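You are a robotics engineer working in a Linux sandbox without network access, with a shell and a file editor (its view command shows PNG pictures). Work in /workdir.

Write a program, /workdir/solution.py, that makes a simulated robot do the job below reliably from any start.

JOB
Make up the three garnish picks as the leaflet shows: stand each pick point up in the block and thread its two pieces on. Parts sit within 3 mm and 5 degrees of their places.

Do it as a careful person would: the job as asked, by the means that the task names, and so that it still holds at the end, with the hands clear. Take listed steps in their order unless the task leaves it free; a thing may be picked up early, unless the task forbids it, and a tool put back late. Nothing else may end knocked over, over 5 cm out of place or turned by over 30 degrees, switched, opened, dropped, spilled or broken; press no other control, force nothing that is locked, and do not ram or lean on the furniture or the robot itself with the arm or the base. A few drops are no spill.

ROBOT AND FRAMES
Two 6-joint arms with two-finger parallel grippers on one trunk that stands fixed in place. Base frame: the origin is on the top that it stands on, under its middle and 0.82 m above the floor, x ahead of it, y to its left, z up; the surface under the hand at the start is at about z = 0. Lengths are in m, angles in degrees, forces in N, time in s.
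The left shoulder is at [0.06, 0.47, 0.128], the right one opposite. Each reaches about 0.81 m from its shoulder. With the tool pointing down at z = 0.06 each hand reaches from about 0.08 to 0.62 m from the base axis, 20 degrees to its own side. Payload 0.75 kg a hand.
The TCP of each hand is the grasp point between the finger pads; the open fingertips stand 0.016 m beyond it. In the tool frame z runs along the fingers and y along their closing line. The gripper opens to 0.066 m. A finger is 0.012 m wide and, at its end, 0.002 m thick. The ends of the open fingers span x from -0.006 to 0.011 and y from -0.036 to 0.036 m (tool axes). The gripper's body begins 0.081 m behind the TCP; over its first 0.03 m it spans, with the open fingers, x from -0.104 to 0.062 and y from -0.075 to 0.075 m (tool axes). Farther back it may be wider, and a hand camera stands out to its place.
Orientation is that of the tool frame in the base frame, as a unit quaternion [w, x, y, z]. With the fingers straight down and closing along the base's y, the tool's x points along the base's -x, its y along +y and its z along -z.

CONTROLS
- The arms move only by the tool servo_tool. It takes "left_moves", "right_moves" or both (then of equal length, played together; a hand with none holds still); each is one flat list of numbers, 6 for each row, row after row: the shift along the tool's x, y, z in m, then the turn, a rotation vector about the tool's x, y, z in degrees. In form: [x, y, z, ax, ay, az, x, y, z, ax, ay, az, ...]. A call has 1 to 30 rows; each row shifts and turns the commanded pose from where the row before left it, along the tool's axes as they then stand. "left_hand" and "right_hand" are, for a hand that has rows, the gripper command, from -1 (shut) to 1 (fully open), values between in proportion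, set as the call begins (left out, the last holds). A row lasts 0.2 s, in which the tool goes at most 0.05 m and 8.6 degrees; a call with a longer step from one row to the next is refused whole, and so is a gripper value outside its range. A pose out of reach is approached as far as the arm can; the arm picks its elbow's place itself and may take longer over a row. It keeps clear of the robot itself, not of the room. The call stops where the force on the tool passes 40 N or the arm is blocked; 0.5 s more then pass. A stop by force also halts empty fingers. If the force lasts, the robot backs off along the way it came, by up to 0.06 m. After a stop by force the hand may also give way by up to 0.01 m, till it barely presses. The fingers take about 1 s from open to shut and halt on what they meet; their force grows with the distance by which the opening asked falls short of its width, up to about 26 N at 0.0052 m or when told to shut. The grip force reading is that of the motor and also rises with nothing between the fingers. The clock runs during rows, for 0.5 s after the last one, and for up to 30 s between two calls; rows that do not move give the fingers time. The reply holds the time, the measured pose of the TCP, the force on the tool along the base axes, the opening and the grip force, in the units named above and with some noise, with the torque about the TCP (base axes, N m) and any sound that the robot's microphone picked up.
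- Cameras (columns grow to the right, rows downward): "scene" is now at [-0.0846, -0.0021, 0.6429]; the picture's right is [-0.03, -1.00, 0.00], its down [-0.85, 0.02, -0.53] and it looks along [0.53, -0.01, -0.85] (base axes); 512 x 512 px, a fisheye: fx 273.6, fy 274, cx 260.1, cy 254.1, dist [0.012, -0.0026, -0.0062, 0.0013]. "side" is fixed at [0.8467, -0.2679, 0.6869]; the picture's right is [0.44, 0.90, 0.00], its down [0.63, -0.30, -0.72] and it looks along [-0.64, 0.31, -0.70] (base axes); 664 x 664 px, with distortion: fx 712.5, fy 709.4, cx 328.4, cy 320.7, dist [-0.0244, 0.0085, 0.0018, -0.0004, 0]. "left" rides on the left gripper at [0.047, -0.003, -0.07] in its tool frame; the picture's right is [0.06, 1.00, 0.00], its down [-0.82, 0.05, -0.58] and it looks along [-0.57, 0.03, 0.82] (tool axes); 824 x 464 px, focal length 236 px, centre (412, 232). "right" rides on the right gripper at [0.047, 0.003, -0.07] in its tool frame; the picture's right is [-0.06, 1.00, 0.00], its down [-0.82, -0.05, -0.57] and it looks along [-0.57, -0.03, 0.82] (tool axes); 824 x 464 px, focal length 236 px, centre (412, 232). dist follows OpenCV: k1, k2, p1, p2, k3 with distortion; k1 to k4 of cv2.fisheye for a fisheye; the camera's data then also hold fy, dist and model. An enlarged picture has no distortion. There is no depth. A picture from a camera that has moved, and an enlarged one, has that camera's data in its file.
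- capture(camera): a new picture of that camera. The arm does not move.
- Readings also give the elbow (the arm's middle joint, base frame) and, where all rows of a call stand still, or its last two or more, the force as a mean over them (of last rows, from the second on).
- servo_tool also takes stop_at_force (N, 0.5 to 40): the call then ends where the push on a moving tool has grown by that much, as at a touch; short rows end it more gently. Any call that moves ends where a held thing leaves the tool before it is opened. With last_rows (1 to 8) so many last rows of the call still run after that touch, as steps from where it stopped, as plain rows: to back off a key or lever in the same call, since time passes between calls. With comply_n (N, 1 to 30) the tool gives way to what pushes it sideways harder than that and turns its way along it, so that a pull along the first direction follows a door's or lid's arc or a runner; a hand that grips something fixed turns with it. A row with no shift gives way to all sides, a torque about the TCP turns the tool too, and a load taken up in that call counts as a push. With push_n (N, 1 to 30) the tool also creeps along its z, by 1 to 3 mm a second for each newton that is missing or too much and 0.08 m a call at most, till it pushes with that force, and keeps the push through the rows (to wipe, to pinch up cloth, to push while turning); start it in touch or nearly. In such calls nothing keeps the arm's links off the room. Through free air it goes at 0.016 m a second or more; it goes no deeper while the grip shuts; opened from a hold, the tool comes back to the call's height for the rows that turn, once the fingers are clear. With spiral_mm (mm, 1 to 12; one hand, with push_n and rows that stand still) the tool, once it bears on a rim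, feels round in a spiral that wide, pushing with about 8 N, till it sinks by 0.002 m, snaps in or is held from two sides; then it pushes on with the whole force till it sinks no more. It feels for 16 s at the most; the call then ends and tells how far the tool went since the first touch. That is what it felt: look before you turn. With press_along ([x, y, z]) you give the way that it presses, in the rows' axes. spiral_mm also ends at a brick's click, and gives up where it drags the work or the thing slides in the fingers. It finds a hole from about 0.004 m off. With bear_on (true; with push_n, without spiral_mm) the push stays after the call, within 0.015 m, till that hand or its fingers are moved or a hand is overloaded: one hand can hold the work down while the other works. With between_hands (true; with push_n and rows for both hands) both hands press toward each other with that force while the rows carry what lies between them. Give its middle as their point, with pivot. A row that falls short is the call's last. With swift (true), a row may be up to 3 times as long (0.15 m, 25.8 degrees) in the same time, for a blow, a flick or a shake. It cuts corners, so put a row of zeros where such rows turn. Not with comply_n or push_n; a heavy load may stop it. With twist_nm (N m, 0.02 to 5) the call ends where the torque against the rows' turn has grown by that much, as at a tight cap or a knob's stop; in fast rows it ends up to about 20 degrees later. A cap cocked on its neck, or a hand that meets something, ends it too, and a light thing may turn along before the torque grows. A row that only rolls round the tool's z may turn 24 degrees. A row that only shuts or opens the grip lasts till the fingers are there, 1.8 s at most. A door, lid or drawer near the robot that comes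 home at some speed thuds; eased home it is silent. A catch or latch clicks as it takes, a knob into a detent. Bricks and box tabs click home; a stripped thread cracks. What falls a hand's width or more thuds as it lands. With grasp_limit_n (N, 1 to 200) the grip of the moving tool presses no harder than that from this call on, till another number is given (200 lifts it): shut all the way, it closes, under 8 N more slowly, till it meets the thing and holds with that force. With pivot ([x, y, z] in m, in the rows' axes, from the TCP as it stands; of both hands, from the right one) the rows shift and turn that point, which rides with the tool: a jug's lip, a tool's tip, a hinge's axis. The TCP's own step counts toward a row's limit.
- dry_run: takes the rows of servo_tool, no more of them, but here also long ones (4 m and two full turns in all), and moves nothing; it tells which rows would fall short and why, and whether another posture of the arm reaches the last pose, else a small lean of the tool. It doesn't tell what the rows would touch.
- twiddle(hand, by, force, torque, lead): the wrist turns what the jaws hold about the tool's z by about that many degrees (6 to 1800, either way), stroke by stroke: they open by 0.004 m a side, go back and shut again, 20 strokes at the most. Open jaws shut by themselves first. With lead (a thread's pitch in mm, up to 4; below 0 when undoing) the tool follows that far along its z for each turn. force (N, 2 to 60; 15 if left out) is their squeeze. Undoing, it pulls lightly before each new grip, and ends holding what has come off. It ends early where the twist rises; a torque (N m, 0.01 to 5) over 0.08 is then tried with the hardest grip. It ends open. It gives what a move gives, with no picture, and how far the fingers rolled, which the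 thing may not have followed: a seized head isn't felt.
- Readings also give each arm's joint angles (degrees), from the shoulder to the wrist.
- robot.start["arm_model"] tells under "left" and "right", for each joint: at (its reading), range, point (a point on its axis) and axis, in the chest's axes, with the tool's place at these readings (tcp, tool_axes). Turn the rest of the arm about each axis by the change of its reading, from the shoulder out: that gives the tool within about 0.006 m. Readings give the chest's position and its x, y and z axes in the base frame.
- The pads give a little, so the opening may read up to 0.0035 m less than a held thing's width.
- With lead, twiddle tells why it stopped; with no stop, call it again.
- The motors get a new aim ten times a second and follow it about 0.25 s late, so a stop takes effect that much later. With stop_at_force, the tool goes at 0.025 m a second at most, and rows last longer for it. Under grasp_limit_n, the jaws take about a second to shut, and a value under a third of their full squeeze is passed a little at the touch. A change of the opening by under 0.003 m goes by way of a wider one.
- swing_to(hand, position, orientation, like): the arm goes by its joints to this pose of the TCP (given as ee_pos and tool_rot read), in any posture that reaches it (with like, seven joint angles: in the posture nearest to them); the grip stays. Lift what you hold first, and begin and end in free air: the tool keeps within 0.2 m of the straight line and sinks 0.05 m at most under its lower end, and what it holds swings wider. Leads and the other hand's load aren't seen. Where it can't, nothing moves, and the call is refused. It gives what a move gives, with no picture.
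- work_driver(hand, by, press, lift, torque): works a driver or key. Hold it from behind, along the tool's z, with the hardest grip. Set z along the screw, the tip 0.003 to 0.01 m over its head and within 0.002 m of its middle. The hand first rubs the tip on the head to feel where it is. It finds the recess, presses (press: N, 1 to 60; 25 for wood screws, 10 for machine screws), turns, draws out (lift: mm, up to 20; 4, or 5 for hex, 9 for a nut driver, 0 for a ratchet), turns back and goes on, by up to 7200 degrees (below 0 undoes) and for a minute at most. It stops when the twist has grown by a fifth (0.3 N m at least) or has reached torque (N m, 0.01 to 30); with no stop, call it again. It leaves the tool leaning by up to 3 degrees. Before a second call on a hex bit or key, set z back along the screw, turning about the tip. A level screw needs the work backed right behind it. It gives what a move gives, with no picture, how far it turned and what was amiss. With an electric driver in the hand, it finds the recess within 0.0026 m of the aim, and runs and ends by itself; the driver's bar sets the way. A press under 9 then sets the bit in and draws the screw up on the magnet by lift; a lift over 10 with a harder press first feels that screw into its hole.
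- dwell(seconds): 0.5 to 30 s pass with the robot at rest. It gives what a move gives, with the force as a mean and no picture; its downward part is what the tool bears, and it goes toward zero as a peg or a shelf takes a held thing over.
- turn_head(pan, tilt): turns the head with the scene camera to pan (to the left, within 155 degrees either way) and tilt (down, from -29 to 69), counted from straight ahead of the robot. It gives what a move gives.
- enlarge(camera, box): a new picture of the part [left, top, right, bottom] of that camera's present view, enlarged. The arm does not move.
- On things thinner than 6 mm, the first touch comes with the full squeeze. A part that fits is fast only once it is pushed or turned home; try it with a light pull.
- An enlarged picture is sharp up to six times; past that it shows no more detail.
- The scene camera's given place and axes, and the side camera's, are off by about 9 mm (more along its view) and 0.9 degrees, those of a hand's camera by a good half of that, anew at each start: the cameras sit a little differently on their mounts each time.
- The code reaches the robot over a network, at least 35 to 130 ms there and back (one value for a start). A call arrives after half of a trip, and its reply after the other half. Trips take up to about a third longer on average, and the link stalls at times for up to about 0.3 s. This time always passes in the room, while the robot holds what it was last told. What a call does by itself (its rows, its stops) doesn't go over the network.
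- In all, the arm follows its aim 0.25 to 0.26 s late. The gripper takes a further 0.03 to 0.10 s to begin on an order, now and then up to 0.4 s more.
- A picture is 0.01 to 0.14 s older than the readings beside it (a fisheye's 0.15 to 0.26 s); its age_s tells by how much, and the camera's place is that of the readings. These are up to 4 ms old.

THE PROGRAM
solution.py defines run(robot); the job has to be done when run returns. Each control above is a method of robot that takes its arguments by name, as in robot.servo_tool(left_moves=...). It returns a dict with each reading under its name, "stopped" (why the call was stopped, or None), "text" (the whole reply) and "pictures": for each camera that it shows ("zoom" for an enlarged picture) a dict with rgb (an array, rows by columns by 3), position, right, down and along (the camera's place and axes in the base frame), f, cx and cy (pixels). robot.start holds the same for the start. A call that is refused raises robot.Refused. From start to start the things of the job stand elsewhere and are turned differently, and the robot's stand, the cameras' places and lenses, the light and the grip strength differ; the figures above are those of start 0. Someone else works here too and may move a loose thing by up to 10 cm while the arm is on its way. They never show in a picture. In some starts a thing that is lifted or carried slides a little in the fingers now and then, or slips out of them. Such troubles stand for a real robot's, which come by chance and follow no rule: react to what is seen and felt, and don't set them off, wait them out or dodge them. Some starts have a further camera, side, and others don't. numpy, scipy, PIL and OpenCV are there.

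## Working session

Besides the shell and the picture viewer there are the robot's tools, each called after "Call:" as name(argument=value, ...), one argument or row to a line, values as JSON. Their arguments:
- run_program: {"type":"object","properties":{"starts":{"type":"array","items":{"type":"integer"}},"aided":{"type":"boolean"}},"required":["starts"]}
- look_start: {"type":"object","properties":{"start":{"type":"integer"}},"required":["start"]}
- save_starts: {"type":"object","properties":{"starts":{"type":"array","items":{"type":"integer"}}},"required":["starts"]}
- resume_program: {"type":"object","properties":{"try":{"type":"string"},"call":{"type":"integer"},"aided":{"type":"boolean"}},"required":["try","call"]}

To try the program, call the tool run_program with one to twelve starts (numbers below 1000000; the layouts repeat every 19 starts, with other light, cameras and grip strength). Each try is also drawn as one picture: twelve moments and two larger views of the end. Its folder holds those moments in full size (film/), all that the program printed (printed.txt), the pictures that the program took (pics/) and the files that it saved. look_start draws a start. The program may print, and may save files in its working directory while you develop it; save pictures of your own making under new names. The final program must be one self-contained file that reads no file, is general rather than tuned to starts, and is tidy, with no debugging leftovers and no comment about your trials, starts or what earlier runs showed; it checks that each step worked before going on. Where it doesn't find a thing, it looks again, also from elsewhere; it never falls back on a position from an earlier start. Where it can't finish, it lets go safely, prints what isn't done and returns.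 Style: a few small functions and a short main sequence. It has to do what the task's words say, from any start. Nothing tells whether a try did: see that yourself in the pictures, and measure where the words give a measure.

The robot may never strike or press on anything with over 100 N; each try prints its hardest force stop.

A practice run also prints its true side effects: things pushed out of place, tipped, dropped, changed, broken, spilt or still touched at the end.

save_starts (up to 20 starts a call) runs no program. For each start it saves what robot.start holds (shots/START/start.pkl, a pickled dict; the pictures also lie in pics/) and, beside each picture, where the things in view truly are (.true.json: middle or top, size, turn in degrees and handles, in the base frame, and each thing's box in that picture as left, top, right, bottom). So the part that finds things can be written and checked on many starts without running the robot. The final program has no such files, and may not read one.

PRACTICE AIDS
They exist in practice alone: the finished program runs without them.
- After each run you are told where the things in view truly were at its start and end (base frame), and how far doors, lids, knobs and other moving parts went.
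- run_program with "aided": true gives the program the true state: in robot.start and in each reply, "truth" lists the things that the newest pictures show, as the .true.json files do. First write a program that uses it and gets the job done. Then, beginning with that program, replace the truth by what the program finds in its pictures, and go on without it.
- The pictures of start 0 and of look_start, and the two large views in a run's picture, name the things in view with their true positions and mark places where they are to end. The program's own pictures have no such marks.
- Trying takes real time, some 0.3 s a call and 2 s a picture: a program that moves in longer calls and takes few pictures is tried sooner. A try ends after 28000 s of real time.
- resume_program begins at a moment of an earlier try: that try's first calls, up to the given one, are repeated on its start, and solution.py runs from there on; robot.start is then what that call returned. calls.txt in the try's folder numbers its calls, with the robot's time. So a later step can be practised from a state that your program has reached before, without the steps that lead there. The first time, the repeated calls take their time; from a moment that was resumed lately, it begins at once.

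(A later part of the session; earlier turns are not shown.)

```bash
cd /workdir && ls && wc -l src/*.py && cat src/f_spot.py src/h_table.py
```

```text
__pycache__
a12.txt
a4.txt
an1.py
an2.py
an3.py
bench1.py
build.py
cf.py
ck.py
col.py
core.py
dev.py
dimfit.py
drop.py
dry.py
dv.py
ed1.py
ed2.py
ed3.py
ed4.py
ed5.py
ed6.py
ed7.py
endq.py
fitk.py
fv.py
geo1.py
geo2.py
geo3.py
good_027.py
hdr.py
ins.py
kin.py
lag2.py
lagfit.py
lg.py
mon.sh
mon.txt
mont.py
o1.txt
o2.txt
offl.py
pics
pv.py
refit.py
runs
seg.sh
shares.py
shots
solution.py
src
st.py
start0
sub.py
t1.py
t10.py
t11.py
t12.py
t13.py
t14.py
t15.py
t16.py
t17.py
t18.py
t19.py
t2.py
t20.py
t21.py
t22.py
t23.py
t3.py
t4.py
t5.py
t6.py
t7.py
t8.py
t9.py
v
   80 src/a_geo.py
   26 src/b_kin.py
   85 src/c_shape.py
   51 src/d_things.py
  106 src/e_fit.py
   33 src/f_spot.py
  181 src/g_arm.py
  201 src/h_table.py
  153 src/i_plan.py
  251 src/j_skill.py
 1167 total


CELL = 2 * MM
COUNTER = np.stack(np.meshgrid(np.arange(0, 0.74, CELL), np.arange(-0.8, 0.55, CELL), 0, indexing='ij'), -1)[:, :, 0]
LYING = turn(Y, 90 * DEG) @ shift(-PICK_LENGTH / 2 * Z)
# Height at which a thing is sought, how far inside and outside its outline to probe (mm), turns tried, least match.
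SEARCH = {BOARD: (5, 8, 8, 90, 0.3), BLOCK: (42, 1.5, 3, 90, 0.15), LEAFLET: (40, 8, 8, 90, 0.25),
          GLASS: (92, 1, 4, 1, 0.22), PICK: (14, 1.5, 4, 90, 0.25),
          **dict.fromkeys([GREEN, BLACK, CHERRY, ONION], (17, 5, 7, 1, 0.35))}


def spot(shape, views, lift=0):
    """Matches the shape's outline on a plan of the counter. Yields rough poses, the best first."""
    height, inside, outside = np.array(SEARCH[shape][:3]) * MM + [lift, 0, 0]
    turns, least = SEARCH[shape][3:]
    posture = LYING if shape is PICK else np.eye(4)
    samples = [view.sample(view.project(COUNTER + height * Z)) for view in views]
    plan = sum(shape.likeness(colours) * seen for colours, seen in samples) / np.maximum(sum(s[1] for s in samples), 1)
    plan = cv2.GaussianBlur(plan.astype(np.float32), (0, 0), 0.7)
    points, normals, lengths, inner = (part[0] for part in shape.outline(apply(inv(posture), 100 * Z[None])))
    probes = np.r_[points - inside * normals, points + outside * normals]
    weights = np.r_[lengths * ~inner, -lengths * ~inner] / (lengths * ~inner).sum()
    poses = turn(Z, np.arange(turns) * 2 * np.pi / turns) @ posture
    best, which = np.zeros_like(plan), np.zeros(plan.shape, int)
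    for index, cells in enumerate(np.round(apply(poses, probes)[..., :2] / CELL).astype(int)):
        kernel = np.zeros(2 * np.abs(cells).max(0) + 1, np.float32)
        np.add.at(kernel, tuple((cells + np.abs(cells).max(0)).T), weights)
        match = cv2.filter2D(plan, -1, kernel, borderType=cv2.BORDER_REPLICATE)
        which[match > best], best = index, np.maximum(best, match)
    while best.max() > least:
        cell = np.unravel_index(best.argmax(), best.shape)
        yield shift(COUNTER[cell] + height * Z) @ poses[which[cell]]
        cv2.circle(best, (int(cell[1]), int(cell[0])), 8, 0, -1)


# ---- What stands where ----

RECIPE = [[PICK, GREEN, BLACK], [PICK, CHERRY, CHERRY], [PICK, ONION, GREEN]]
DRINKS = ['Martini', 'Manhattan', 'Gibson']
CUBE = np.array([[x, y, z] for x in (-1, 1) for y in (-1, 1) for z in (-1, 1)])
ROUGH = doubt(3, 200)
Thing = namedtuple('Thing', 'shape pose')
Solid = namedtuple('Solid', 'pose half rounding own', defaults=[False])


def solid(pose, centre, half, rounding=0, own=False):
    return Solid(pose @ shift(np.array(centre) * MM), np.array(half) * MM, rounding * MM, own)


def solids_of(thing):
    if thing.shape is PICK:
        return [solid(thing.pose, 13 * Z, [5, 5, 12], 1), solid(thing.pose, 65 * Z, 40 * Z, 1.5)]
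    return [Solid(thing.pose, max(thing.shape.half - thing.shape.radius, 0) * Z, thing.shape.radius + 0.5 * MM)]


def distance(body, points):
    beyond = np.abs((points - place(body.pose)) @ body.pose[:3, :3]) - body.half
    return norm(np.maximum(beyond, 0)) + np.minimum(beyond.max(-1), 0) - body.rounding


def surroundings(thing, margin=12 * MM):
    """Corners of the room that a thing takes up, with a margin."""
    return apply(thing.pose, np.where(CUBE < 0, *thing.shape.bounds) + CUBE * margin)


def middle(thing):
    return place(solids_of(thing)[0].pose)


def width(thing, direction=Y):
    if thing.shape is PICK:
        return 12 * MM
    return 2 * np.interp(dot(axis(thing.pose), direction) ** 2, [0, 1], [thing.shape.radius, thing.shape.half])


def sight(look, thing, spread, least=0.3, more_views=()):
    """Takes a close look at a thing that should be about here. Gives the thing as seen, and the view."""
    spread = np.minimum(spread, doubt(3, 2)) if thing.shape is PICK else spread
    view, guesses = look(surroundings(thing)), scatter(thing.pose, np.minimum(1.5 * spread, doubt(2, 8)), 60)
    pose, share = fit(thing.shape, [view, *more_views], guesses, 3 * MM, spread)
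    if spread[3] > np.pi:
        pose, share = fit(thing.shape, [view], shift(place(pose)) @ all_axes(240), 3 * MM, spread)
    if share < least:
        raise Setback(f'the {thing.shape.name} is not where it should be')
    return Thing(thing.shape, pose), view


def confirm(looks, thing, spread, least=0.3):
    """The exact pose of a thing that has to be very near this one, from the first camera that shows it there."""
    for look in looks:
        with suppress(Setback):
            pose = sight(look, thing, spread, least)[0].pose
            if norm(place(pose - thing.pose)) < 5 * MM:
                return pose
    raise Setback(f'the {thing.shape.name} is not in its place')


def heading(direction):
    return np.arctan2(direction[1], direction[0])


def seat(socket, level):
    """Where a part belongs, in the block's frame."""
    halves = [piece.half for piece in RECIPE[socket][1:level + 1]]
    return shift(SOCKETS[socket] + ((HANDLE + 2 * sum(halves) - halves[-1] if level else 0) - SOCKET_DEPTH) * Z)


class Table:
    """The things on the counter as the head camera sees them."""

    def __init__(self, robot, done):
        robot.turn_head(pan=-10, tilt=60)
        robot.dwell(seconds=1)
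        self.robot, self.lens = robot, snap(robot, 'scene')
        self.eye, self.cast = camera_pose(self.lens), colour_cast(self.lens)
        self.known, self.loose, self.misses, self.done = {}, [], [], done
        board = self.find(BOARD, self.overview())
        level = shift(place(self.eye)) @ swing(axis(board), Z) @ shift(-place(self.eye))
        self.eye, self.known = shift(-place(level @ board) * Z) @ level @ self.eye, {}

    @property
    def block(self):
        return self.known[BLOCK]

    def look(self, points, most=6):
        local = apply(inv(self.eye), points)
        pixels = unit(local[:, :2]) * angle(local, Z)[:, None] * self.lens['f'] + [self.lens['cx'], self.lens['cy']]
        return View(snap(self.robot, 'scene', box_around(pixels, self.lens, most)), self.eye, self.cast)

    def overview(self):
        return [self.look(np.array([[x, y, 0]]), 3.6) for x in (0.19, 0.4) for y in (-0.44, -0.12, 0.18)]

    def find(self, shape, views):
        """The pose of the board or the block: where it was, or else wherever it shows."""
        for guess in chain([self.known[shape]] if shape in self.known else [], islice(spot(shape, views), 3)):
            _, inside, outside = SEARCH[shape][:3]
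            depths = np.outer(4 * outside * MM * np.sin(np.arange(96)), unit(place(guess - views[0].pose)))
            guesses = shift(depths) @ scatter(guess, doubt(outside, 1), len(depths))
            pose, share = fit(shape, views, guesses, (inside + 3) * MM, doubt(20, 5))
            if shape is BLOCK:  # Its outline also matches one socket along.
                pose, share = fit(shape, views, pose @ shift(SOCKETS[[1, 0, 2]] * X), 2 * MM, doubt(100, 5))
            if share > 0.5:
                return pose
        raise Setback(f'the {shape.name} is not to be seen')

    def survey(self):
        """Finds the board, the block, what stands about and the parts that are still loose."""
        views = self.overview()
        self.known[BOARD] = self.find(BOARD, views)
        self.known[BLOCK] = self.find(BLOCK, views)
        assembly = [Thing(BLOCK, self.block)] + self.placed()
        self.block_view = self.look(np.vstack([surroundings(thing) for thing in assembly]))
        self.known[BLOCK] = self.find(BLOCK, [self.block_view])
        for shape, nearest_x in ((LEAFLET, self.known[BOARD][0, 3]), (GLASS, 0)):
            poses = (pose for pose in spot(shape, views) if apply(pose, shape.points)[:, 0].min() > nearest_x
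                     and distance(self.fixtures()[2], apply(pose, shape.points)).min() > 0)
            self.known.update((shape, pose) for pose in islice(poses, 1))
        before, self.loose = self.loose, []
        self.seek(views, self.look, before)

    def seek(self, views, look, before=()):
        """Adds the missing parts that show in these views, the clear ones before the doubtful ones."""
        for least in (0.45, 0.33):
            for shape in self.missing():
                guesses = [self.rested(Thing(shape, pose), views[0]) for pose in islice(spot(shape, views), 25)]
                for guess in islice(filter(self.could_be_new, guesses), 6):
                    with suppress(Setback):
                        self.loose += filter(self.could_be_new, [self.identify(guess, look, before, least)])

    def identify(self, guess, look, before, least):
        """The part known to lie here, or what a closer look shows. Places where a hand found nothing count less."""
        for old in before:
            if old.shape is guess.shape and norm(middle(old) - middle(guess)) < 5 * MM:
                return old
        misses = sum(norm(middle(guess) - miss) < 10 * MM for miss in self.misses)
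        return self.rested(*sight(look, guess, ROUGH, least + 0.05 * misses))

    def could_be_new(self, thing):
        gaps = (distance(body, middle(thing)) for body in self.obstacles())
        return thing.shape in self.missing() and min(gaps) > 2 * MM

    def missing(self):
        wanted = Counter(shape for row, done in zip(RECIPE, self.done) for shape in row[done:])
        return wanted - Counter(thing.shape for thing in self.loose)

    def all_of(self, shape):
        return [thing for thing in self.loose if thing.shape is shape]

    def parts_for(self, socket):
        return self.all_of(RECIPE[socket][self.done[socket]])

    def due(self):
        """The sockets whose next part is at hand and in turn: picks first, then lower pieces, then upper."""
        return [socket for socket in range(3) if self.done[socket] == min(self.done) and self.parts_for(socket)]

    def forget(self, thing):
        self.loose = [other for other in self.loose if other is not thing]

    def rested(self, thing, view):
        """The thing moved along the line of sight until it lies on the block, the board or the counter."""
        ray, rise = middle(thing) - place(view.pose), width(thing, Z) / 2
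        for top, half in ((self.block, [0.11, 0.04]), (self.known[BOARD] @ shift(BOARD_HEIGHT * Z), [0.25, 0.095]),
                          (np.eye(4), np.inf)):
            way = ray * (rise - dot(middle(thing) - place(top), axis(top))) / dot(ray, axis(top))
            if (np.abs((middle(thing) + way - place(top)) @ top[:3, :2]) < half).all():
                return Thing(thing.shape, shift(way) @ thing.pose)

    def part_at(self, socket, level):
        return Thing(RECIPE[socket][level], self.block @ seat(socket, level))

    def placed(self):
        return [self.part_at(socket, level) for socket in range(3) for level in range(self.done[socket])]

    def tick_off(self, socket, look):
        """Counts a socket's next part as done, provided that it is seen in its place."""
        shape, pose = self.part_at(socket, self.done[socket])
        confirm([look], Thing(POINT if shape is PICK else shape, pose), doubt(1, 2))
        self.done[socket] += 1

    def fixtures(self):
        world = np.eye(4)
        bodies = [solid(world, -500 * Z, [2000, 2000, 500]), solid(self.known[BOARD], 5 * Z, [250, 95, 5]),
                  solid(self.block, -18 * Z, [108, 38, 18]), solid(world, 300 * Z, 300 * Z, 55, own=True)]
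        bodies += [solid(world, [60, y, 0], 125 * Z, 110, own=True) for y in (470, -470)]
        if LEAFLET in self.known:
            sheet = self.known[LEAFLET] @ turn(Z, np.pi * (self.known[LEAFLET][0, 1] < 0))
            bodies.append(solid(sheet @ turn(X, 55 * DEG), [0, 110, -150], [220, 175, 150]))
        if GLASS in self.known:
            bodies.append(solid(self.known[GLASS], -50 * Z, [20, 20, 30], 25))
        return bodies

    def obstacles(self, but=None):
        things = [thing for thing in self.loose + self.placed() if thing is not but]
        return self.fixtures() + [part for thing in things for part in solids_of(thing)]
```

```bash
cd /workdir && cat src/i_plan.py src/j_skill.py
```

```text
# ---- Planning ----

# The hand as balls (x, y, z and radius in mm, tool frame): one finger from its pad outward, and the rest.
FINGER_BALLS = np.array([[-1, 1, 14.5, 1.3], [6.5, 1, 14.5, 1.3], [-3, 2.8, 8, 2.3], [7, 2.8, 8, 2.3], [-4, 5, 0, 4],
                         [7, 5, 0, 4], [-6, 8, -12, 6.5], [7, 8, -12, 6.5], [-9, 12.5, -28, 9.5], [8, 12.5, -28, 9.5],
                         [-13, 21, -50, 15], [13, 21, -50, 15], [-13, 23, -70, 16], [13, 23, -70, 16]])
BODY_BALLS = np.array([[x, y, -94, 15] for x in (-12, 12) for y in (-62, -38, -13, 13, 38, 62)]
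                      + [[x, y, z, r] for x, z, r in ((-92, -108, 15), (-98, -125, 18), (-65, -125, 22))
                         for y in (-16, 16)]
                      + [[50, 0, -73, 14], [35, 0, -85, 13], [0, 0, -130, 40], [0, 0, -165, 40], [0, 0, -200, 40]])
FINGERTIP, PAD = np.array([[2.75, 0, 15.7], [2.5, 0, 9.5]]) * MM
PICK_GRIP, GAPE, HOVER, DOABLE = 21 * MM, 10 * MM, 45 * MM * Z, 1.0
SPINS = turn(Z, np.arange(0, 360, 15) * DEG)
Goal = namedtuple('Goal', 'poses rise')  # The poses in which a part may be let go, and the way up from them.
Move = namedtuple('Move', 'cost arm thing grasp goal')


def hand_at(point, azimuth, tilt, held=PAD):
    """A tool pose with `held` at the point and the fingers leaning toward the azimuth."""
    return shift(point) @ turn(Z, azimuth) @ turn(Y, np.pi - tilt) @ shift(-held)


def crowding(arm, poses, opening, obstacles, room=4 * MM, load=None):
    """A cost for each tool pose: none with room to spare, one where the hand touches something."""
    sides = [np.c_[side, FINGER_BALLS[:, 3] * MM] for side in finger_corners(FINGER_BALLS[:, :3], opening)]
    carried = [np.pad(surroundings(load, 0), ((0, 0), (0, 1)))] if load else []
    balls = np.vstack([BODY_BALLS * MM] + sides + carried)
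    radii = balls[:, 3]
    # The robot keeps clear of its own body by its readings.
    centres = [apply(each, balls[:, :3]) for each in (poses, arm.shoulder @ forward(arm.joints_for(poses)))]
    gaps = [((distance(body, centres[body.own]) - radii) / (room + 0.7 * radii)).min(-1) for body in obstacles]
    return (np.maximum(1 - np.array(gaps), 0) ** 3).sum(0)


def awkwardness(arm, poses, rise, opening, obstacles):
    """A cost for coming down by `rise` to each tool pose."""
    way = shift(np.linspace(0, 1, 5)[:, None, None] ** 2 * rise) @ poses
    leeway = arm.leeway(way).min(0)
    cost = np.where(leeway > 0, np.maximum(1 - leeway / (20 * DEG), 0) ** 2, 50 - leeway)
    cost[leeway > 0] += crowding(arm, way[:, leeway > 0], opening, obstacles).max(0)
    for failure in arm.failures:
        cost += 0.4 * np.exp(-norm(to_step(inv(failure) @ poses) / doubt(30, 40)) ** 2)
    return cost


def grasps(thing):
    """The tool poses that take hold of a thing across its axis or by its flat ends, grouped by their tilt."""
    turns = np.arange(0, 360, 15) * DEG
    endwise = np.abs(np.sin(turns)) * norm(axis(thing.pose)[:2])
    if thing.shape is PICK:
        point, held, turns = place(thing.pose @ shift(PICK_GRIP * Z)) + 0.5 * MM * Z, FINGERTIP, turns[::12]
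    else:
        point, held, turns = place(thing.pose), PAD, turns[(endwise < 0.24) | (endwise > 0.98)]
    return [hand_at(point, heading(axis(thing.pose)) + turns, tilt * DEG, held) for tilt in range(-50, 51, 10)]


def releases(load, poses):
    """The tool poses that put a load (a thing in the tool frame) in these poses, whichever way round."""
    ways_round = SPINS[::6] if load.shape is PICK else np.concatenate([SPINS, SPINS @ turn(X, np.pi)])
    return (poses.reshape(-1, 1, 4, 4) @ ways_round @ inv(load.pose)).reshape(-1, 4, 4)


def best_goal(arm, load, goal, obstacles):
    """The least cost of bringing a load to the goal, and the tool's pose there."""
    poses = releases(load, goal.poses)
    poses = poses[np.argsort(poses[:, 2, 2])][:max(1, (poses[:, 2, 2] < -0.3).sum())]
    costs = awkwardness(arm, poses, goal.rise, width(load) + GAPE, obstacles)
    costs += 0.6 * (poses[:, 2, 0] + 0.4) ** 2 + 50 * (poses[:, 2, 2] > -0.3)
    return costs.min(), poses[costs.argmin()]


def best_move(arms, thing, goal, obstacles):
    """The arm and grasp that best bring a thing to the goal."""
    best = Move(np.inf, arms[0], thing, None, goal)
    for arm, poses in product(arms, grasps(thing)):
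        costs = awkwardness(arm, poses, HOVER, width(thing) + GAPE, obstacles)
        costs += 0.02 * norm(arm.joints_for(poses)[:, [3, 5]])
        for index in np.argsort(costs)[:3]:
            if costs[index] < min(best.cost, 50):
                onward = best_goal(arm, Thing(thing.shape, inv(poses[index]) @ thing.pose), goal, obstacles)[0]
                best = min(best, Move(costs[index] + onward, arm, thing, poses[index], goal), key=cost_of)
    return best


def cost_of(move):
    return move.cost


def goal_at(table, socket):
    """Where the next part is let go."""
    pick, level = table.block @ seat(socket, 0), table.done[socket]
    if level == 0:
        return Goal(pick @ shift(4 * MM * Z), PICK_LENGTH * axis(pick))
    height = (seat(socket, level) - seat(socket, 0))[2, 3] + 4 * MM
    return Goal(pick @ shift(height * Z), (PICK_LENGTH + 32 * MM - height) * axis(pick))


def move_to(arms, table, socket, things, standing=()):
    """The best move of one of these things to a socket, with picks taken to stand in further sockets."""
    goal = goal_at(table, socket)
    more = [part for other in standing for part in solids_of(Thing(PICK, table.block @ seat(other, 0)))]
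    return min((best_move(arms, thing, goal, table.obstacles(but=thing) + more) for thing in things), key=cost_of)


def next_move(arms, table):
    """The next socket and its move, chosen so that no pick bars the way of a later one."""
    due = table.due()
    if min(table.done) > 0:
        moves = {socket: move_to(arms, table, socket, table.parts_for(socket)) for socket in due}
        return min(moves.items(), key=lambda item: item[1].cost)
    options = [[pick] for pick in table.all_of(PICK)] + [[Thing(PICK, pose) for pose in rests(table, PICK)[:12:3]]]
    move = cache(lambda socket, option, standing: move_to(arms, table, socket, options[option], standing))

    def total(plan):
        return sum(min(move(socket, pick, plan[0][:index]).cost, move(socket, -1, plan[0][:index]).cost + DOABLE)
                   for index, (socket, pick) in enumerate(zip(*plan)))
    sockets, picks = min(product(permutations(due), permutations(range(len(options) - 1))), key=total)
    return sockets[0], move(sockets[0], picks[0], ())


def rests(table, shape):
    """Poses in which a part can be laid down in the open, those with the most room first."""
    spots = COUNTER[70:215:10, 280:520:10].reshape(-1, 3)
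    edge = distance(solid(table.known[BOARD], 0 * Z, [250, 95, 500]), spots)
    spots = spots + np.outer(edge < 0, BOARD_HEIGHT * Z)
    room = np.min([distance(body, spots) for body in table.obstacles()[2:]] + [2 * np.abs(edge)], 0)
    spots = spots[np.argsort(0.1 * norm(spots - [0.3, 0, 0]) - np.minimum(room, 0.1))[:40:5]]
    if shape is PICK:
        return (shift(spots[:, None] + 6 * MM * Z) @ SPINS[::2] @ LYING).reshape(-1, 4, 4)
    lying = shift(spots[:, None] + shape.radius * Z) @ SPINS[:12:3] @ turn(Y, np.pi / 2)
    return np.concatenate([shift(spots + shape.half * Z), lying.reshape(-1, 4, 4)])


def relay(arms, table, socket, move):
    """For a move that cannot well be done: a move to a resting place from which it can."""
    if move.cost > DOABLE:
        shape, obstacles = move.thing.shape, table.obstacles(but=move.thing)
        poses = rests(table, shape)
        costs = np.array([best_move(arms, Thing(shape, pose), move.goal, obstacles).cost for pose in poses])
        detour = best_move(arms, move.thing, Goal(poses[costs < costs.min() + 0.2], HOVER), obstacles)
        return detour if detour.cost + costs.min() + 0.3 < move.cost else None


def outlooks(arm, table, point):
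    """Joint angles from which the hand's camera has a clear view of a point, the steepest first."""
    choices = product(range(0, 360, 20), (-30, 0, 20, 40), (-25, 0, 25), (110, 190))
    azimuth, tilt, lean, away = (np.array(list(choices)) * [DEG, DEG, DEG, MM]).T
    poses = hand_at(point, azimuth, tilt, 0 * Z) @ turn(X, lean) @ shift(-0.01 * X - away[:, None] * Z)
    poses = poses[arm.leeway(poses) > 8 * DEG]
    poses = poses[crowding(arm, poses, arm.opening, table.obstacles(), 50 * MM) < 0.01]
    return arm.joints_for(poses[np.argsort(poses[:, 2, 2] + 0.02 * np.abs(arm.joints_for(poses)[:, 5]))])


# ---- Skills ----

def travel(arm, table, joints):
    """Swings the arm to these joint angles in an arc just high enough to clear everything."""
    along, obstacles = np.linspace(0, 1, 60)[:, None], table.obstacles()
    line = arm.joints + (joints - arm.joints) * (1 - np.cos(np.pi * along)) / 2
    arcs = np.array([[0, -lift, fold, 0, 0, 0] for lift in (0, 4, 8, 14, 22, 32) for fold in (0, -15, 15)]) * DEG
    paths = line + np.sin(np.pi * along) * arcs[:, None]
    costs = crowding(arm, arm.pose_at(paths), arm.opening, obstacles, 30 * MM, arm.load).mean(1) + 0.05 * norm(arcs)
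    costs += 10 * np.abs(paths - paths.clip(*JOINT_RANGE)).mean(1).max(1)
    arm.follow(paths[costs.argmin()])


def park(arm, table):
    if norm(arm.joints - PARKED) > 5 * DEG:
        travel(arm, table, PARKED)
        arm.rest_at(PARKED)


def learn_arm(arm, table):
    """Calibrates an arm by looking at the block from postures that differ as much as can be."""
    park(arm, table)
    arm.find_mount()
    table.survey()
    block, mount, options = table.block, arm.mount, outlooks(arm, table, place(table.block))
    tour, sightings = [options[0]], []
    while len(tour) < 9:
        tour.append(options[norm((options[:, None] - tour) * [2, 2, 1.5, 1, 1.5, 0.4]).min(1).argmax()])
    while tour:
        travel(arm, table, tour.pop(0))
        view = arm.look(surroundings(Thing(BLOCK, block)))
        with suppress(Setback):
            sightings.append((arm.joints, inv(view.pose) @ table.find(BLOCK, [view])))
            misfits = arm.calibrate(sightings, block, mount)
        tour.sort(key=lambda joints: np.abs(joints - arm.joints).max())
    park(arm, table)
    moved = table.find(BLOCK, [table.look(surroundings(Thing(BLOCK, block)))]) - block
    if len(sightings) < 6 or np.sort(misfits)[-2] > 6 or norm(place(moved)) > 2 * MM:
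        raise Setback(f'the {arm.side} arm could not be calibrated')


def search(arms, table):
    """Looks for the next part from the head, and failing that from the hands."""
    table.survey()
    behind_block = place(table.block) * [1.2, 1.2, 0]
    for point in [behind_block] + [np.array([x, y, 0]) for y in (0, 0.3, -0.3) for x in (0.45, 0.15)]:
        arm = arms[int(point[1] < 0)]
        for joints in [] if table.due() else outlooks(arm, table, point)[:1]:
            travel(arm, table, joints)
            table.seek([arm.look()], arm.look)
            park(arm, table)
    if not table.due():
        raise Setback('the next part is nowhere to be seen')


def held(arm):
    """The load as a thing in the room, provided that the fingers still feel it."""
    if not arm.load or arm.opening < 0.4 * width(arm.load):
        arm.load = None
        raise Setback(f'the {arm.side} hand is empty')
    return Thing(arm.load.shape, arm.pose @ arm.load.pose)


def in_hand(arm, margin=0.05):
    """Measures how the load sits in the fingers. It counts as having slid if that explains the view better."""
    (shape, pose), view = sight(arm.look, held(arm), doubt(1.5, 6), 0.25)
    before, now = (fit(shape, [view], each[None], 0, doubt(0.01, 0.01))[1] for each in (held(arm).pose, pose))
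    if now > before + margin:
        arm.load = Thing(shape, inv(arm.pose) @ pose)


def fetch(table, move):
    """Looks at a part from above, takes hold of it and lifts it."""
    arm = move.arm
    arm.open_to(0.04)
    travel(arm, table, arm.joints_for(shift(HOVER) @ move.grasp))
    table.forget(move.thing)
    seen, view = sight(arm.look, move.thing, ROUGH, 0.4)
    thing = table.rested(seen, view) if norm(middle(table.rested(seen, view)) - middle(seen)) < 6 * MM else seen
    grasp, obstacles = nearest(arm, np.concatenate(grasps(thing))), table.obstacles()
    load = Thing(thing.shape, inv(grasp) @ thing.pose)
    cost = awkwardness(arm, grasp[None], HOVER, width(load) + GAPE, obstacles) + best_goal(arm, load, move.goal, obstacles)[0]
    if cost + norm(to_step(inv(arm.pose) @ grasp)[3:]) > move.cost + 0.5:
        table.loose.append(thing)
        raise Setback(f'the {thing.shape.name} lies otherwise than it seemed')
    arm.open_to(width(load) + GAPE)
    arm.glide(shift(HOVER / 2) @ grasp)
    arm.settle(shift(HOVER / 2) @ grasp, 2 * MM)
    try:
        arm.glide(shift(1.5 * MM * Z) @ grasp, 0.2)
        arm.settle(grasp, 0.8 * MM)
        arm.open_to(0, grasp_limit_n=200 if thing.shape is PICK else 7)
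        arm.load = load
    finally:
        arm.glide(shift(HOVER) @ grasp)
    in_hand(arm, margin=0)


def carry(arm, table, goal):
    """Brings the load over its goal. Gives the tool's pose at the goal."""
    cost, pose = best_goal(arm, arm.load, goal, table.obstacles())
    if cost > 5 * DOABLE:
        raise Setback(f'the {arm.load.shape.name} cannot be placed as it is held')
    travel(arm, table, arm.joints_for(shift(goal.rise) @ pose))
    return pose


def nearest(arm, poses):
    """The tool pose that takes the least turning from here."""
    return poses[norm(to_step(inv(arm.pose) @ poses)[:, 3:]).argmin()]


def holding_at(arm, pose):
    return nearest(arm, releases(arm.load, pose))


def let_go(arm):
    opening, arm.load = width(arm.load) + GAPE, None
    arm.open_to(opening)


def stand(arm, table, socket):
    """Feels the held pick into its socket."""
    pick = table.block @ seat(socket, 0)
    pose = holding_at(arm, pick @ shift((SOCKET_DEPTH + 3 * MM) * Z))
    arm.glide(shift(12 * MM * axis(pick)) @ pose)
    confirm([table.look, arm.look], Thing(BLOCK, table.block), doubt(0.4, 0.15), 0.2)
    arm.glide(shift(2 * MM * axis(pick)) @ pose, 0.2)
    arm.settle(pose, 0.8 * MM, place(arm.load.pose))
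    with suppress(Setback):
        arm.send([arm.aim] * 2, push_n=3, spiral_mm=5, press_along=(-axis(arm.load.pose)).tolist())
    if norm(place(inv(pick) @ held(arm).pose) * [0.7, 0.7, 1]) > 8 * MM:
        raise Setback('the pick did not go into its socket')


def thread(arm, table, socket):
    """Lines the held piece up with the pick's point and slides it down."""
    point = Thing(POINT, table.block @ seat(socket, 0))
    confirm([arm.look, table.look], point, doubt(0.3, 1), 0.2)
    pick = sight(arm.look, point, doubt(0.3, 1), 0.2, [table.block_view])[0].pose
    goal, piece = goal_at(table, socket), arm.load.shape

    def over_point(mm):
        return pick @ shift((PICK_LENGTH + piece.half + mm * MM) * Z)
    arm.glide(holding_at(arm, over_point(7)))
    arm.settle(holding_at(arm, over_point(3)), MM, place(arm.load.pose))
    arm.glide(holding_at(arm, over_point(-12)), 0.1)
    in_hand(arm)
    if norm(place(inv(over_point(-12)) @ held(arm).pose) * [1, 1, 0.7]) > 5 * MM:
        raise Setback(f'the {piece.name} did not go onto the point')
    # In a sloping block the pick may lean downhill. Drawn uphill and eased back, it stands square.
    uphill = (Z - axis(table.block)) * norm(place(goal.poses - pick))
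    for offset in (0.75 * uphill + 6 * MM * axis(pick), 0.2 * uphill):
        arm.glide(shift(place(goal.poses - held(arm).pose) + offset) @ arm.pose, 0.15)


def mount(arm, table, socket):
    """Puts the load in its place at a socket and checks that it stays there."""
    level = table.done[socket]
    pose = carry(arm, table, goal_at(table, socket))
    above = arm.pose
    try:
        with blaming(arm.failures, pose):
            in_hand(arm)
            (thread if level else stand)(arm, table, socket)
        let_go(arm)
        close_up = arm.look(surroundings(table.part_at(socket, level)))
    finally:
        arm.glide(above, 0.3)
    park(arm, table)
    try:
        table.tick_off(socket, lambda points: close_up)
    except Setback:
        table.survey()
        table.tick_off(socket, table.look)


def deliver(arm, table, socket):
    """Mounts the load, with a fresh look at the counter after each try that fails."""
    for _ in range(3):
        with suppress(Setback):
            return mount(arm, table, socket)
        park(arm, table)
        shape = held(arm).shape
        table.survey()
    raise Setback(f'the {shape.name} does not go into its place')


def lay_down(arm, table, goal):
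    pose = carry(arm, table, goal)
    arm.glide(shift(4 * MM * Z) @ pose, 0.2)
    with suppress(Setback):
        arm.settle(shift(MM * Z) @ pose, MM)
    let_go(arm)
    arm.glide(shift(goal.rise) @ pose)


# ---- The job ----

def stand_by(arms, table):
    """Lays down whatever is held and takes both arms out of the way."""
    for arm in arms:
        if arm.load:
            lay_down(arm, table, Goal(rests(table, arm.load.shape), HOVER))
        park(arm, table)


def advance(arms, table):
    """Brings the next part to its place, or else to where it can be taken better."""
    stand_by(arms, table)
    search(arms, table)
    socket, move = next_move(arms, table)
    detour = relay(arms, table, socket, move)
    move = detour or move
    if move.cost > 5 * DOABLE:
        raise Setback(f'the {move.thing.shape.name} cannot be reached')
    with blaming(table.misses, middle(move.thing)), blaming(move.arm.failures, move.grasp):
        fetch(table, move)
    if detour:
        lay_down(move.arm, table, move.goal)
    else:
        deliver(move.arm, table, socket)


def persist(action, *arguments):
    for _ in range(5):
        with suppress(Setback):
            return action(*arguments)
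    return action(*arguments)


def run(robot):
    arms, done = [Arm(robot, side) for side in ('left', 'right')], [0, 0, 0]
    try:
        for arm in arms:
            persist(arm.swing_to, PARKED)
        table = persist(Table, robot, done)
        for arm in arms:
            persist(learn_arm, arm, table)
        try:
            for _ in range(30):
                if min(done) < 3:
                    persist(advance, arms, table)
        finally:
            persist(stand_by, arms, table)
    except (Setback, robot.Refused) as trouble:
        print(f'Giving up: {trouble}.')
    for drink, parts, count in zip(DRINKS, RECIPE, done):
        print(f'{drink}:', 'not done, lacks ' + ', '.join(part.name for part in parts[count:]) if count < 3 else 'done')
```

```bash
cd /workdir && cat src/a_geo.py src/b_kin.py src/c_shape.py src/d_things.py src/e_fit.py
```

```text
"""Makes up three garnish picks: stands the picks in the block, then threads the lower and the upper pieces on.

Things are located by fitting their outlines to the pictures. Each arm first calibrates itself against the block,
since its readings are too far off for this work. Then the parts are moved one at a time, each after a fresh look at
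the counter; every step is checked, and one that fails is planned anew.
"""

from collections import Counter, namedtuple
from contextlib import contextmanager, suppress
from functools import cache
from itertools import chain, islice, permutations, product

import cv2
import numpy as np
from scipy.optimize import least_squares
from scipy.spatial.transform import Rotation

MM, DEG = 0.001, np.pi / 180
X, Y, Z = np.eye(3)


# ---- Geometry: poses are 4 x 4 matrices, and every helper also takes stacks of them ----

def norm(v):
    return np.sqrt(dot(v, v))


def dot(a, b):
    return np.einsum('...i,...i->...', a, b)


def unit(v):
    return v / (norm(v)[..., None] + 1e-12)


def shift(vector):
    vector = np.asarray(vector, float)
    pose = np.tile(np.eye(4), vector.shape[:-1] + (1, 1))
    pose[..., :3, 3] = vector
    return pose


def turn(axis, angle=1.0):
    vector = np.asarray(angle, float)[..., None] * axis
    pose = shift(0 * vector)
    pose[..., :3, :3] = Rotation.from_rotvec(vector.reshape(-1, 3)).as_matrix().reshape(vector.shape + (3,))
    return pose


def to_pose(step):
    return shift(step[..., :3]) @ turn(step[..., 3:])


def to_step(pose):
    angles = Rotation.from_matrix(pose[..., :3, :3].reshape(-1, 3, 3)).as_rotvec()
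    return np.concatenate([place(pose), angles.reshape(place(pose).shape)], -1)


def place(pose):
    return pose[..., :3, 3]


def axis(pose):
    return pose[..., :3, 2]


def apply(pose, points):
    return points @ np.swapaxes(pose[..., :3, :3], -1, -2) + pose[..., None, :3, 3]


def swing(a, b):
    """The shortest turn that takes direction a to direction b."""
    return turn(unit(np.cross(a, b)), angle(a, b))


def angle(a, b):
    return np.arctan2(norm(np.cross(a, b)), dot(a, b))


inv = np.linalg.inv


# ---- Kinematics of an arm, from its shoulder ----

UPPER_ARM, FOREARM, WRIST = np.array([0.05955, 0, 0.3]), 0.3, 0.1997
JOINT_RANGE = np.array([[-168, -98, 17, -165, 14, -168], [168, 66, 172, 165, 122, 168]]) * DEG
FRICTION = np.array([0.25, 0.55, 0.35, 0.1, 0.1, 0.2]) * DEG
WAKE = np.array([0, 0, 0, 0, 0, 2]) * DEG  # A roll that makes the motors heed a very small change of aim.
PARKED = np.array([0, -30, 100, 0, 110, 0]) * DEG


def forward(joints):
    a, b, c, d, e, f = np.moveaxis(joints, -1, 0)
    return (turn(Z, a) @ turn(Y, b) @ shift(UPPER_ARM) @ turn(Y, c) @ shift(FOREARM * Z)
            @ turn(Z, d) @ turn(Y, e) @ turn(Z, f) @ shift(WRIST * Z))


def inverse(pose):
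    x, y, z = np.moveaxis(place(pose) - WRIST * axis(pose), -1, 0)
    span, upper, kink = np.sqrt(x * x + y * y + z * z), norm(UPPER_ARM), angle(UPPER_ARM, Z)
    rise = np.arccos(np.clip((upper ** 2 + span ** 2 - FOREARM ** 2) / (2 * upper * span), -1, 1))
    bend = np.arccos(np.clip((span ** 2 - upper ** 2 - FOREARM ** 2) / (2 * upper * FOREARM), -1, 1))
    a, b, c = np.arctan2(y, x), np.arctan2(np.hypot(x, y), z) - rise - kink, bend + kink
    rest = turn(Y, -b - c) @ turn(Z, -a) @ pose
    return np.stack([a, b, c, np.arctan2(rest[..., 1, 2], rest[..., 0, 2]), angle(axis(rest), Z),
                     np.arctan2(rest[..., 2, 1], -rest[..., 2, 0])], -1)


# ---- Shapes: what the things look like, as edges in their own frame and a colour ----

def crease(start, end, face, other_face, count, rounding=0.0):
    """Rows of point, tangent, the two faces that meet there and the rounding of the edge."""
    start, end = np.array(start, float), np.array(end, float)
    return [np.r_[start + t * (end - start), (end - start) / count, face, other_face, r]
            for t, r in zip((np.arange(count) + 1) / (count + 1), np.broadcast_to(rounding, count))]


def polygon(corners, count, face=Z):
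    return [row for a, b in zip(corners, np.roll(corners, -1, 0)) for row in crease(a, b, face, face, count)]


def rectangle(middle, half_x, half_y):
    return np.array(middle) + np.array([[1, 1, 0], [-1, 1, 0], [-1, -1, 0], [1, -1, 0]]) * [half_x, half_y, 0]


def circle(count):
    return turn(Z, np.arange(count) * 2 * np.pi / count)[:, :3, 0]


def box(half_x, half_y, height, rounding, count):
    rows, corners = [], rectangle(rounding * Z, half_x - rounding, half_y - rounding)
    for a, b in zip(corners, np.roll(corners, -1, 0)):
        wall, up = np.cross(unit(b - a), Z), (height - 2 * rounding) * Z
        rows += crease(a, b, wall, -Z, count, rounding) + crease(b + up, a + up, wall, Z, count, rounding)
        rows += crease(b, b + up, wall, unit(b - a), round(height / 3), rounding)
    return rows


def rim(radius, height, face, count, slope=None):
    """A round edge on a flat face: of a hole, or, given the slope of the wall, of a solid."""
    way = 2 * np.pi * radius / count * (-1 if slope is None else 1)
    return [np.r_[radius * out + height * face, way * np.cross(face, out), face,
                  0.9 * face if slope is None else unit(out + slope * face), 0] for out in circle(count)]


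class Shape:
    """Edges come in mm. Colour is a range of log green, log red/green and log blue/green."""

    inset = 0.4 * MM, 1.5 * MM

    def __init__(self, name, creases, colour, contrast=0.15, inner=1.0):
        rows = np.array(creases)
        self.name, self.colour, self.contrast, self.inner = name, np.array(colour, np.float32).T, contrast, inner
        self.points, self.tangents, self.rounding = rows[:, :3] * MM, rows[:, 3:6] * MM, rows[:, 12] * MM
        self.faces, self.bounds = (rows[:, 6:9], rows[:, 9:12]), (self.points.min(0), self.points.max(0))

    def likeness(self, rgb):
        colours = np.log(rgb) @ np.float32([[0, 1, 0], [1, -1, -1], [0, 0, 1]])
        outside = (colours - np.clip(colours, *self.colour)) / np.float32([0.3, 0.08, 0.08])
        return np.exp(-dot(outside, outside))

    def outline(self, eyes):
        """For each eye: edge points, their outward normals, seen lengths, and which lie inside the silhouette."""
        sight = unit(eyes[:, None] - self.points)
        front, other = (dot(sight, face) > 0 for face in self.faces)
        across = np.cross(self.tangents, sight) * np.where(front, 1, -1)[..., None]
        inner = front & other & (dot(*self.faces) < 0.99)
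        bulge = unit(np.where(inner[..., None], sum(self.faces), across)) * self.rounding[:, None]
        return self.points + bulge, unit(across), norm(across) * np.where(inner, self.inner, front | other), inner


class Piece(Shape):
    """A barrel with two flat ends and a hole along z."""

    inset = 2.3 * MM, 2.3 * MM

    def __init__(self, name, radius, half, colour, contrast, end=6.3, hole=4):
        tall = half / np.sqrt(1 - (end / radius) ** 2)
        slope = half / end * (radius / tall) ** 2
        ends = [row for up in (Z, -Z) for row in rim(end, half, up, 20, slope) + rim(hole, half, up, 16)]
        super().__init__(name, ends, colour, contrast)
        self.radius, self.half, self.radii = radius * MM, half * MM, np.array([radius, radius, tall]) * MM
        self.bounds = np.outer([-1, 1], [radius, radius, half]) * MM

    def outline(self, eyes):
        far = norm(eyes / self.radii)[:, None, None]
        ball = apply(swing(Z, eyes / self.radii), circle(40) * np.sqrt(np.abs(1 - far ** -2)) + Z / far)
        points = ball * self.radii
        lengths = norm(points - np.roll(points, 1, 1)) * (np.abs(points[..., 2]) < self.half)
        wall = points, unit(ball / self.radii), lengths, lengths < 0
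        return [np.concatenate(pair, 1) for pair in zip(super().outline(eyes), wall)]


def block_edges():
    rows = []
    for x, y, _ in SOCKETS / MM:
        rows += polygon(rectangle([x, y, 0], 9.4, 9.4), 6) + polygon(rectangle([x, y, 0], 6.4, 6.4)[::-1], 4)
        rows += polygon(rectangle([x, -25, 0.35], 31, 8), 7)
    return rows


def shaft_edges(start):
    rows, tip = [], PICK_LENGTH / MM * Z
    for side in (X, -X):
        rows += crease(start * Z, tip - 9 * Z, side, -side, 20, 1.4)
        rows += 2 * crease(tip - 9 * Z, tip, side, -side, 5, np.linspace(1.25, 0.45, 5))
        rows += 2 * crease(tip - side, tip + side, np.cross(Z, side), np.cross(Z, side), 1)
    return rows


def finger_corners(corners, opening):
    """The given corners of one finger (mm), for both fingers in the tool frame."""
    return [(corners * MM + opening / 2 * Y) * [1, side, 1] for side in (1, -1)]


def fingers(opening):
    left, right = finger_corners(FINGER[:5], opening)
    rows = [row for line in (left[::-1] / MM, right / MM) for a, b in zip(line, line[1:])
            for row in crease(a, b, -Z, -Z, min(12, int(2 * norm(b - a))))]
    return Shape('fingers', rows, [(2, 4.4), (-0.15, 0.12), (-0.12, 0.12)])


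SOCKETS = np.array([[-70, 8, 0], [0, 8, 0], [70, 8, 0]]) * MM
SOCKET_DEPTH, BOARD_HEIGHT, HANDLE, PICK_LENGTH = np.array([16, 10, 26, 104]) * MM
FINGER = np.array([[-27.2, 7.05, -53.3], [-2.2, 0, 15.7], [7.7, 0, 15.7], [7.7, 1.37, 15.7], [17.1, 22.9, -31.8],
                   [18.7, 5.7, -38.3], [-27, 30, -53]])
KNUCKLE = np.array([[x, y, z] for x, z in ((19, -37), (26, -45), (27, -58), (15, -78), (-30, -78), (-28, -56))
                    for y in (6.8, 45)])

BLOCK = Shape('block', block_edges(), [(4.6, 6), (-0.05, 0.3), (-1.2, -0.14)])
BOARD = Shape('board', box(250, 95, 10, 1, 16), [(3.5, 6), (-1.5, -0.22), (-0.1, 0.25)], inner=0)
BAMBOO = [(3.4, 6), (-0.12, 0.28), (-0.6, -0.16)]
PICK = Shape('pick', box(5.9, 5.9, HANDLE / MM, 1, 5) + shaft_edges(HANDLE / MM), BAMBOO, 0.08, inner=0.3)
POINT = Shape("pick's point", shaft_edges(62), BAMBOO, 0.08)
GREEN = Piece('green olive', 10.2, 13.1, [(2, 6), (-0.25, 0.03), (-3, -0.35)], 0.12)
BLACK = Piece('black olive', 9.8, 12, [(2, 4.4), (-0.1, 0.35), (0, 0.15)], 0.12)
CHERRY = Piece('cherry', 11, 10, [(2, 6), (0.5, 3), (-0.1, 0.35)], 0.12)
ONION = Piece('onion', 10.5, 9.75, [(3.9, 6), (-0.02, 0.09), (-0.35, -0.16)], 0.06)
LEAFLET = Shape('leaflet', [row for x in (-138, 0, 138) for row in polygon(rectangle([x, 0, 0], 60, 23), 12)],
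                [(2, 4.7), (0.11, 0.5), (-0.3, -0.1)])
GLASS = Shape('glass', polygon(41 * circle(48), 1) + polygon(39 * circle(48)[::-1], 1),
              [(2, 4.75), (-0.1, 0.1), (-0.1, 0.1)])


# ---- Vision ----

class View:
    """A picture freed of its tint, with the pose of its camera."""

    def __init__(self, picture, pose, cast):
        rgb = cv2.GaussianBlur((picture['rgb'] / cast).astype(np.float32), (0, 0), 0.7) + 10
        self.image = np.dstack([rgb, np.ones_like(rgb[..., 0])])
        self.pose, self.focal, self.centre = pose, picture['f'], np.array([picture['cx'], picture['cy']]) - 0.5

    def project(self, points, pose=np.eye(4)):
        local = apply(inv(self.pose) @ pose, points)
        return local[..., :2] / np.maximum(local[..., 2:], MM) * self.focal + self.centre

    def sample(self, pixels):
        """The colours at these pixels, and whether each is in sight."""
        grid = pixels.reshape(len(pixels), -1, 2).astype(np.float32)
        values = cv2.remap(self.image, grid, None, cv2.INTER_LINEAR, borderValue=(250, 250, 250, 0))
        values = values.reshape(pixels.shape[:-1] + (4,))
        return values[..., :3], values[..., 3] > 0.99

    def hide(self, corners, pose):
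        """Rules out what lies behind a convex body."""
        mask = np.ones(self.image.shape[:2], np.uint8)
        cv2.fillConvexPoly(mask, cv2.convexHull(self.project(corners, pose).round().astype(np.int32)), 0)
        self.image[..., 3] *= mask


def find_edges(shape, poses, view, reach):
    """Searches across the outline. Gives how each point moves with the pose, its offset to the
    likeliest edge, that edge's strength, the length it stands for, and the search step."""
    points, normals, lengths, inner = shape.outline(place(inv(poses) @ view.pose))
    pixels = view.project(points, poses)
    way = (view.project(points + 0.1 * MM * normals, poses) - pixels) / (0.1 * MM)
    step = np.maximum(reach / 5, np.maximum(0.8 / (norm(way) + 1), 0.15 * MM))
    line = np.float32(pixels[:, :, None] + (way * step[..., None])[:, :, None] * np.arange(-7, 8)[:, None])
    colours, seen = view.sample(line)
    jump = norm(colours[:, :, 2:] - colours[:, :, :-2])
    before, here, after = jump[..., :-2], jump[..., 1:-1], jump[..., 2:]
    contrast = norm(np.log(colours[:, :, 3:-1] / colours[:, :, 1:-3])) ** 2
    inset = np.float32(way * (2 * step).clip(*shape.inset)[..., None])[:, :, None]
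    inside, outside = (shape.likeness(view.sample(line[:, :, 2:-2] + side * inset)[0]) for side in (-1, 1))
    strength = (0.25 + 0.75 * inside) * np.where(inner[..., None], 0.8, 1 - 0.5 * outside)
    strength *= contrast / (contrast + shape.contrast ** 2)
    strength *= (here >= before) & (here >= after) & seen[..., :-4] & seen[..., 4:]
    where = np.arange(-5, 6) + np.clip((after - before) / (np.abs(4 * here - 2 * (before + after)) + 1e-6), -0.5, 0.5)
    best = np.argmax(strength / (1 + (where / 5) ** 2), -1)[..., None]
    where, strength = (np.take_along_axis(values, best, -1)[..., 0] for values in (where, strength))
    slopes = np.concatenate([normals, np.cross(points, normals)], -1)
    return slopes, where * step, strength, lengths * seen[..., 5:10].all(-1), step


def fit(shape, views, guesses, reach, spread):
    """Pulls each guessed pose onto the edges in the views, from up to `reach` away; `spread` is how far the
    first guess may be off in its six freedoms. Gives the best pose and the share of its outline that was found."""
    poses, home, stiffness = guesses, inv(guesses[0]), np.diag(spread ** -2 + doubt(20, 15) ** -2)
    reach = reach * 0.5 ** (np.arange(len(poses)) % 3)[:, None]
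    views = [view for view in views if view.sample(view.project(shape.points, poses[:1]))[1].any()] or views[:1]
    for stage, span in enumerate(np.r_[1, 0.75 ** np.arange(8), 0, 0]):
        found = zip(*(find_edges(shape, poses, view, span * reach) for view in views))
        slopes, offsets, strength, lengths, steps = (np.concatenate(part, 1) for part in found)
        pull, misses = to_step(home @ poses) / spread ** 2, offsets
        trust = strength * np.sqrt(lengths / MM) / (steps ** 2 + (0.4 * MM) ** 2)
        for width in (6, 2.5, 1.2):
            weighted = np.swapaxes(slopes * (trust / (1 + (misses / steps / width) ** 2) ** 2)[..., None], 1, 2)
            change = np.linalg.solve(weighted @ slopes + stiffness, weighted @ offsets[..., None] - pull[..., None])
            misses = offsets - (slopes @ change)[..., 0]
        poses = poses @ to_pose(change[..., 0])
        support, in_sight = (lengths * strength / (1 + (misses / steps) ** 4)).sum(1), lengths.sum(1)
        share = support / np.maximum(0.8 * in_sight + 0.2 * in_sight.max(), 0.25 * norm(shape.tangents).sum())
        score = share - 0.02 * np.log1p(norm(to_step(home @ poses) / spread) ** 2)
        keep = np.argsort(-score)[:max(6, len(poses) // (2 if stage > 1 else 1))]
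        poses, reach, share = poses[keep], reach[keep], share[keep]
    return poses[0], share[0]


def scatter(pose, spread, count):
    steps = np.random.default_rng(0).normal(size=(count, 6)) * spread
    steps[0] = 0
    return pose @ to_pose(steps)


def doubt(mm, degrees):
    return np.r_[np.ones(3) * mm * MM, np.ones(3) * degrees * DEG]


def camera_pose(picture):
    pose = shift(picture['position'])
    pose[:3, :3] = Rotation.from_matrix(np.array([picture[k] for k in ('right', 'down', 'along')]).T).as_matrix()
    return pose


def colour_cast(picture):
    """The camera's tint, taken from the white counter."""
    pixels = picture['rgb'][::3, ::3].reshape(-1, 3).astype(float)
    pixels = pixels[pixels.max(1) < 248]
    pixels = pixels[pixels.min(1) >= np.percentile(pixels.min(1), 80)]
    return np.median(pixels / pixels[:, 1:2], 0)


def all_axes(count):
    """Turns that spread z evenly over the upper half of the sphere."""
    index = np.arange(count)
    return turn(Z, index * 137.5 * DEG) @ turn(Y, np.arccos(1 - index / (count - 1)))
```

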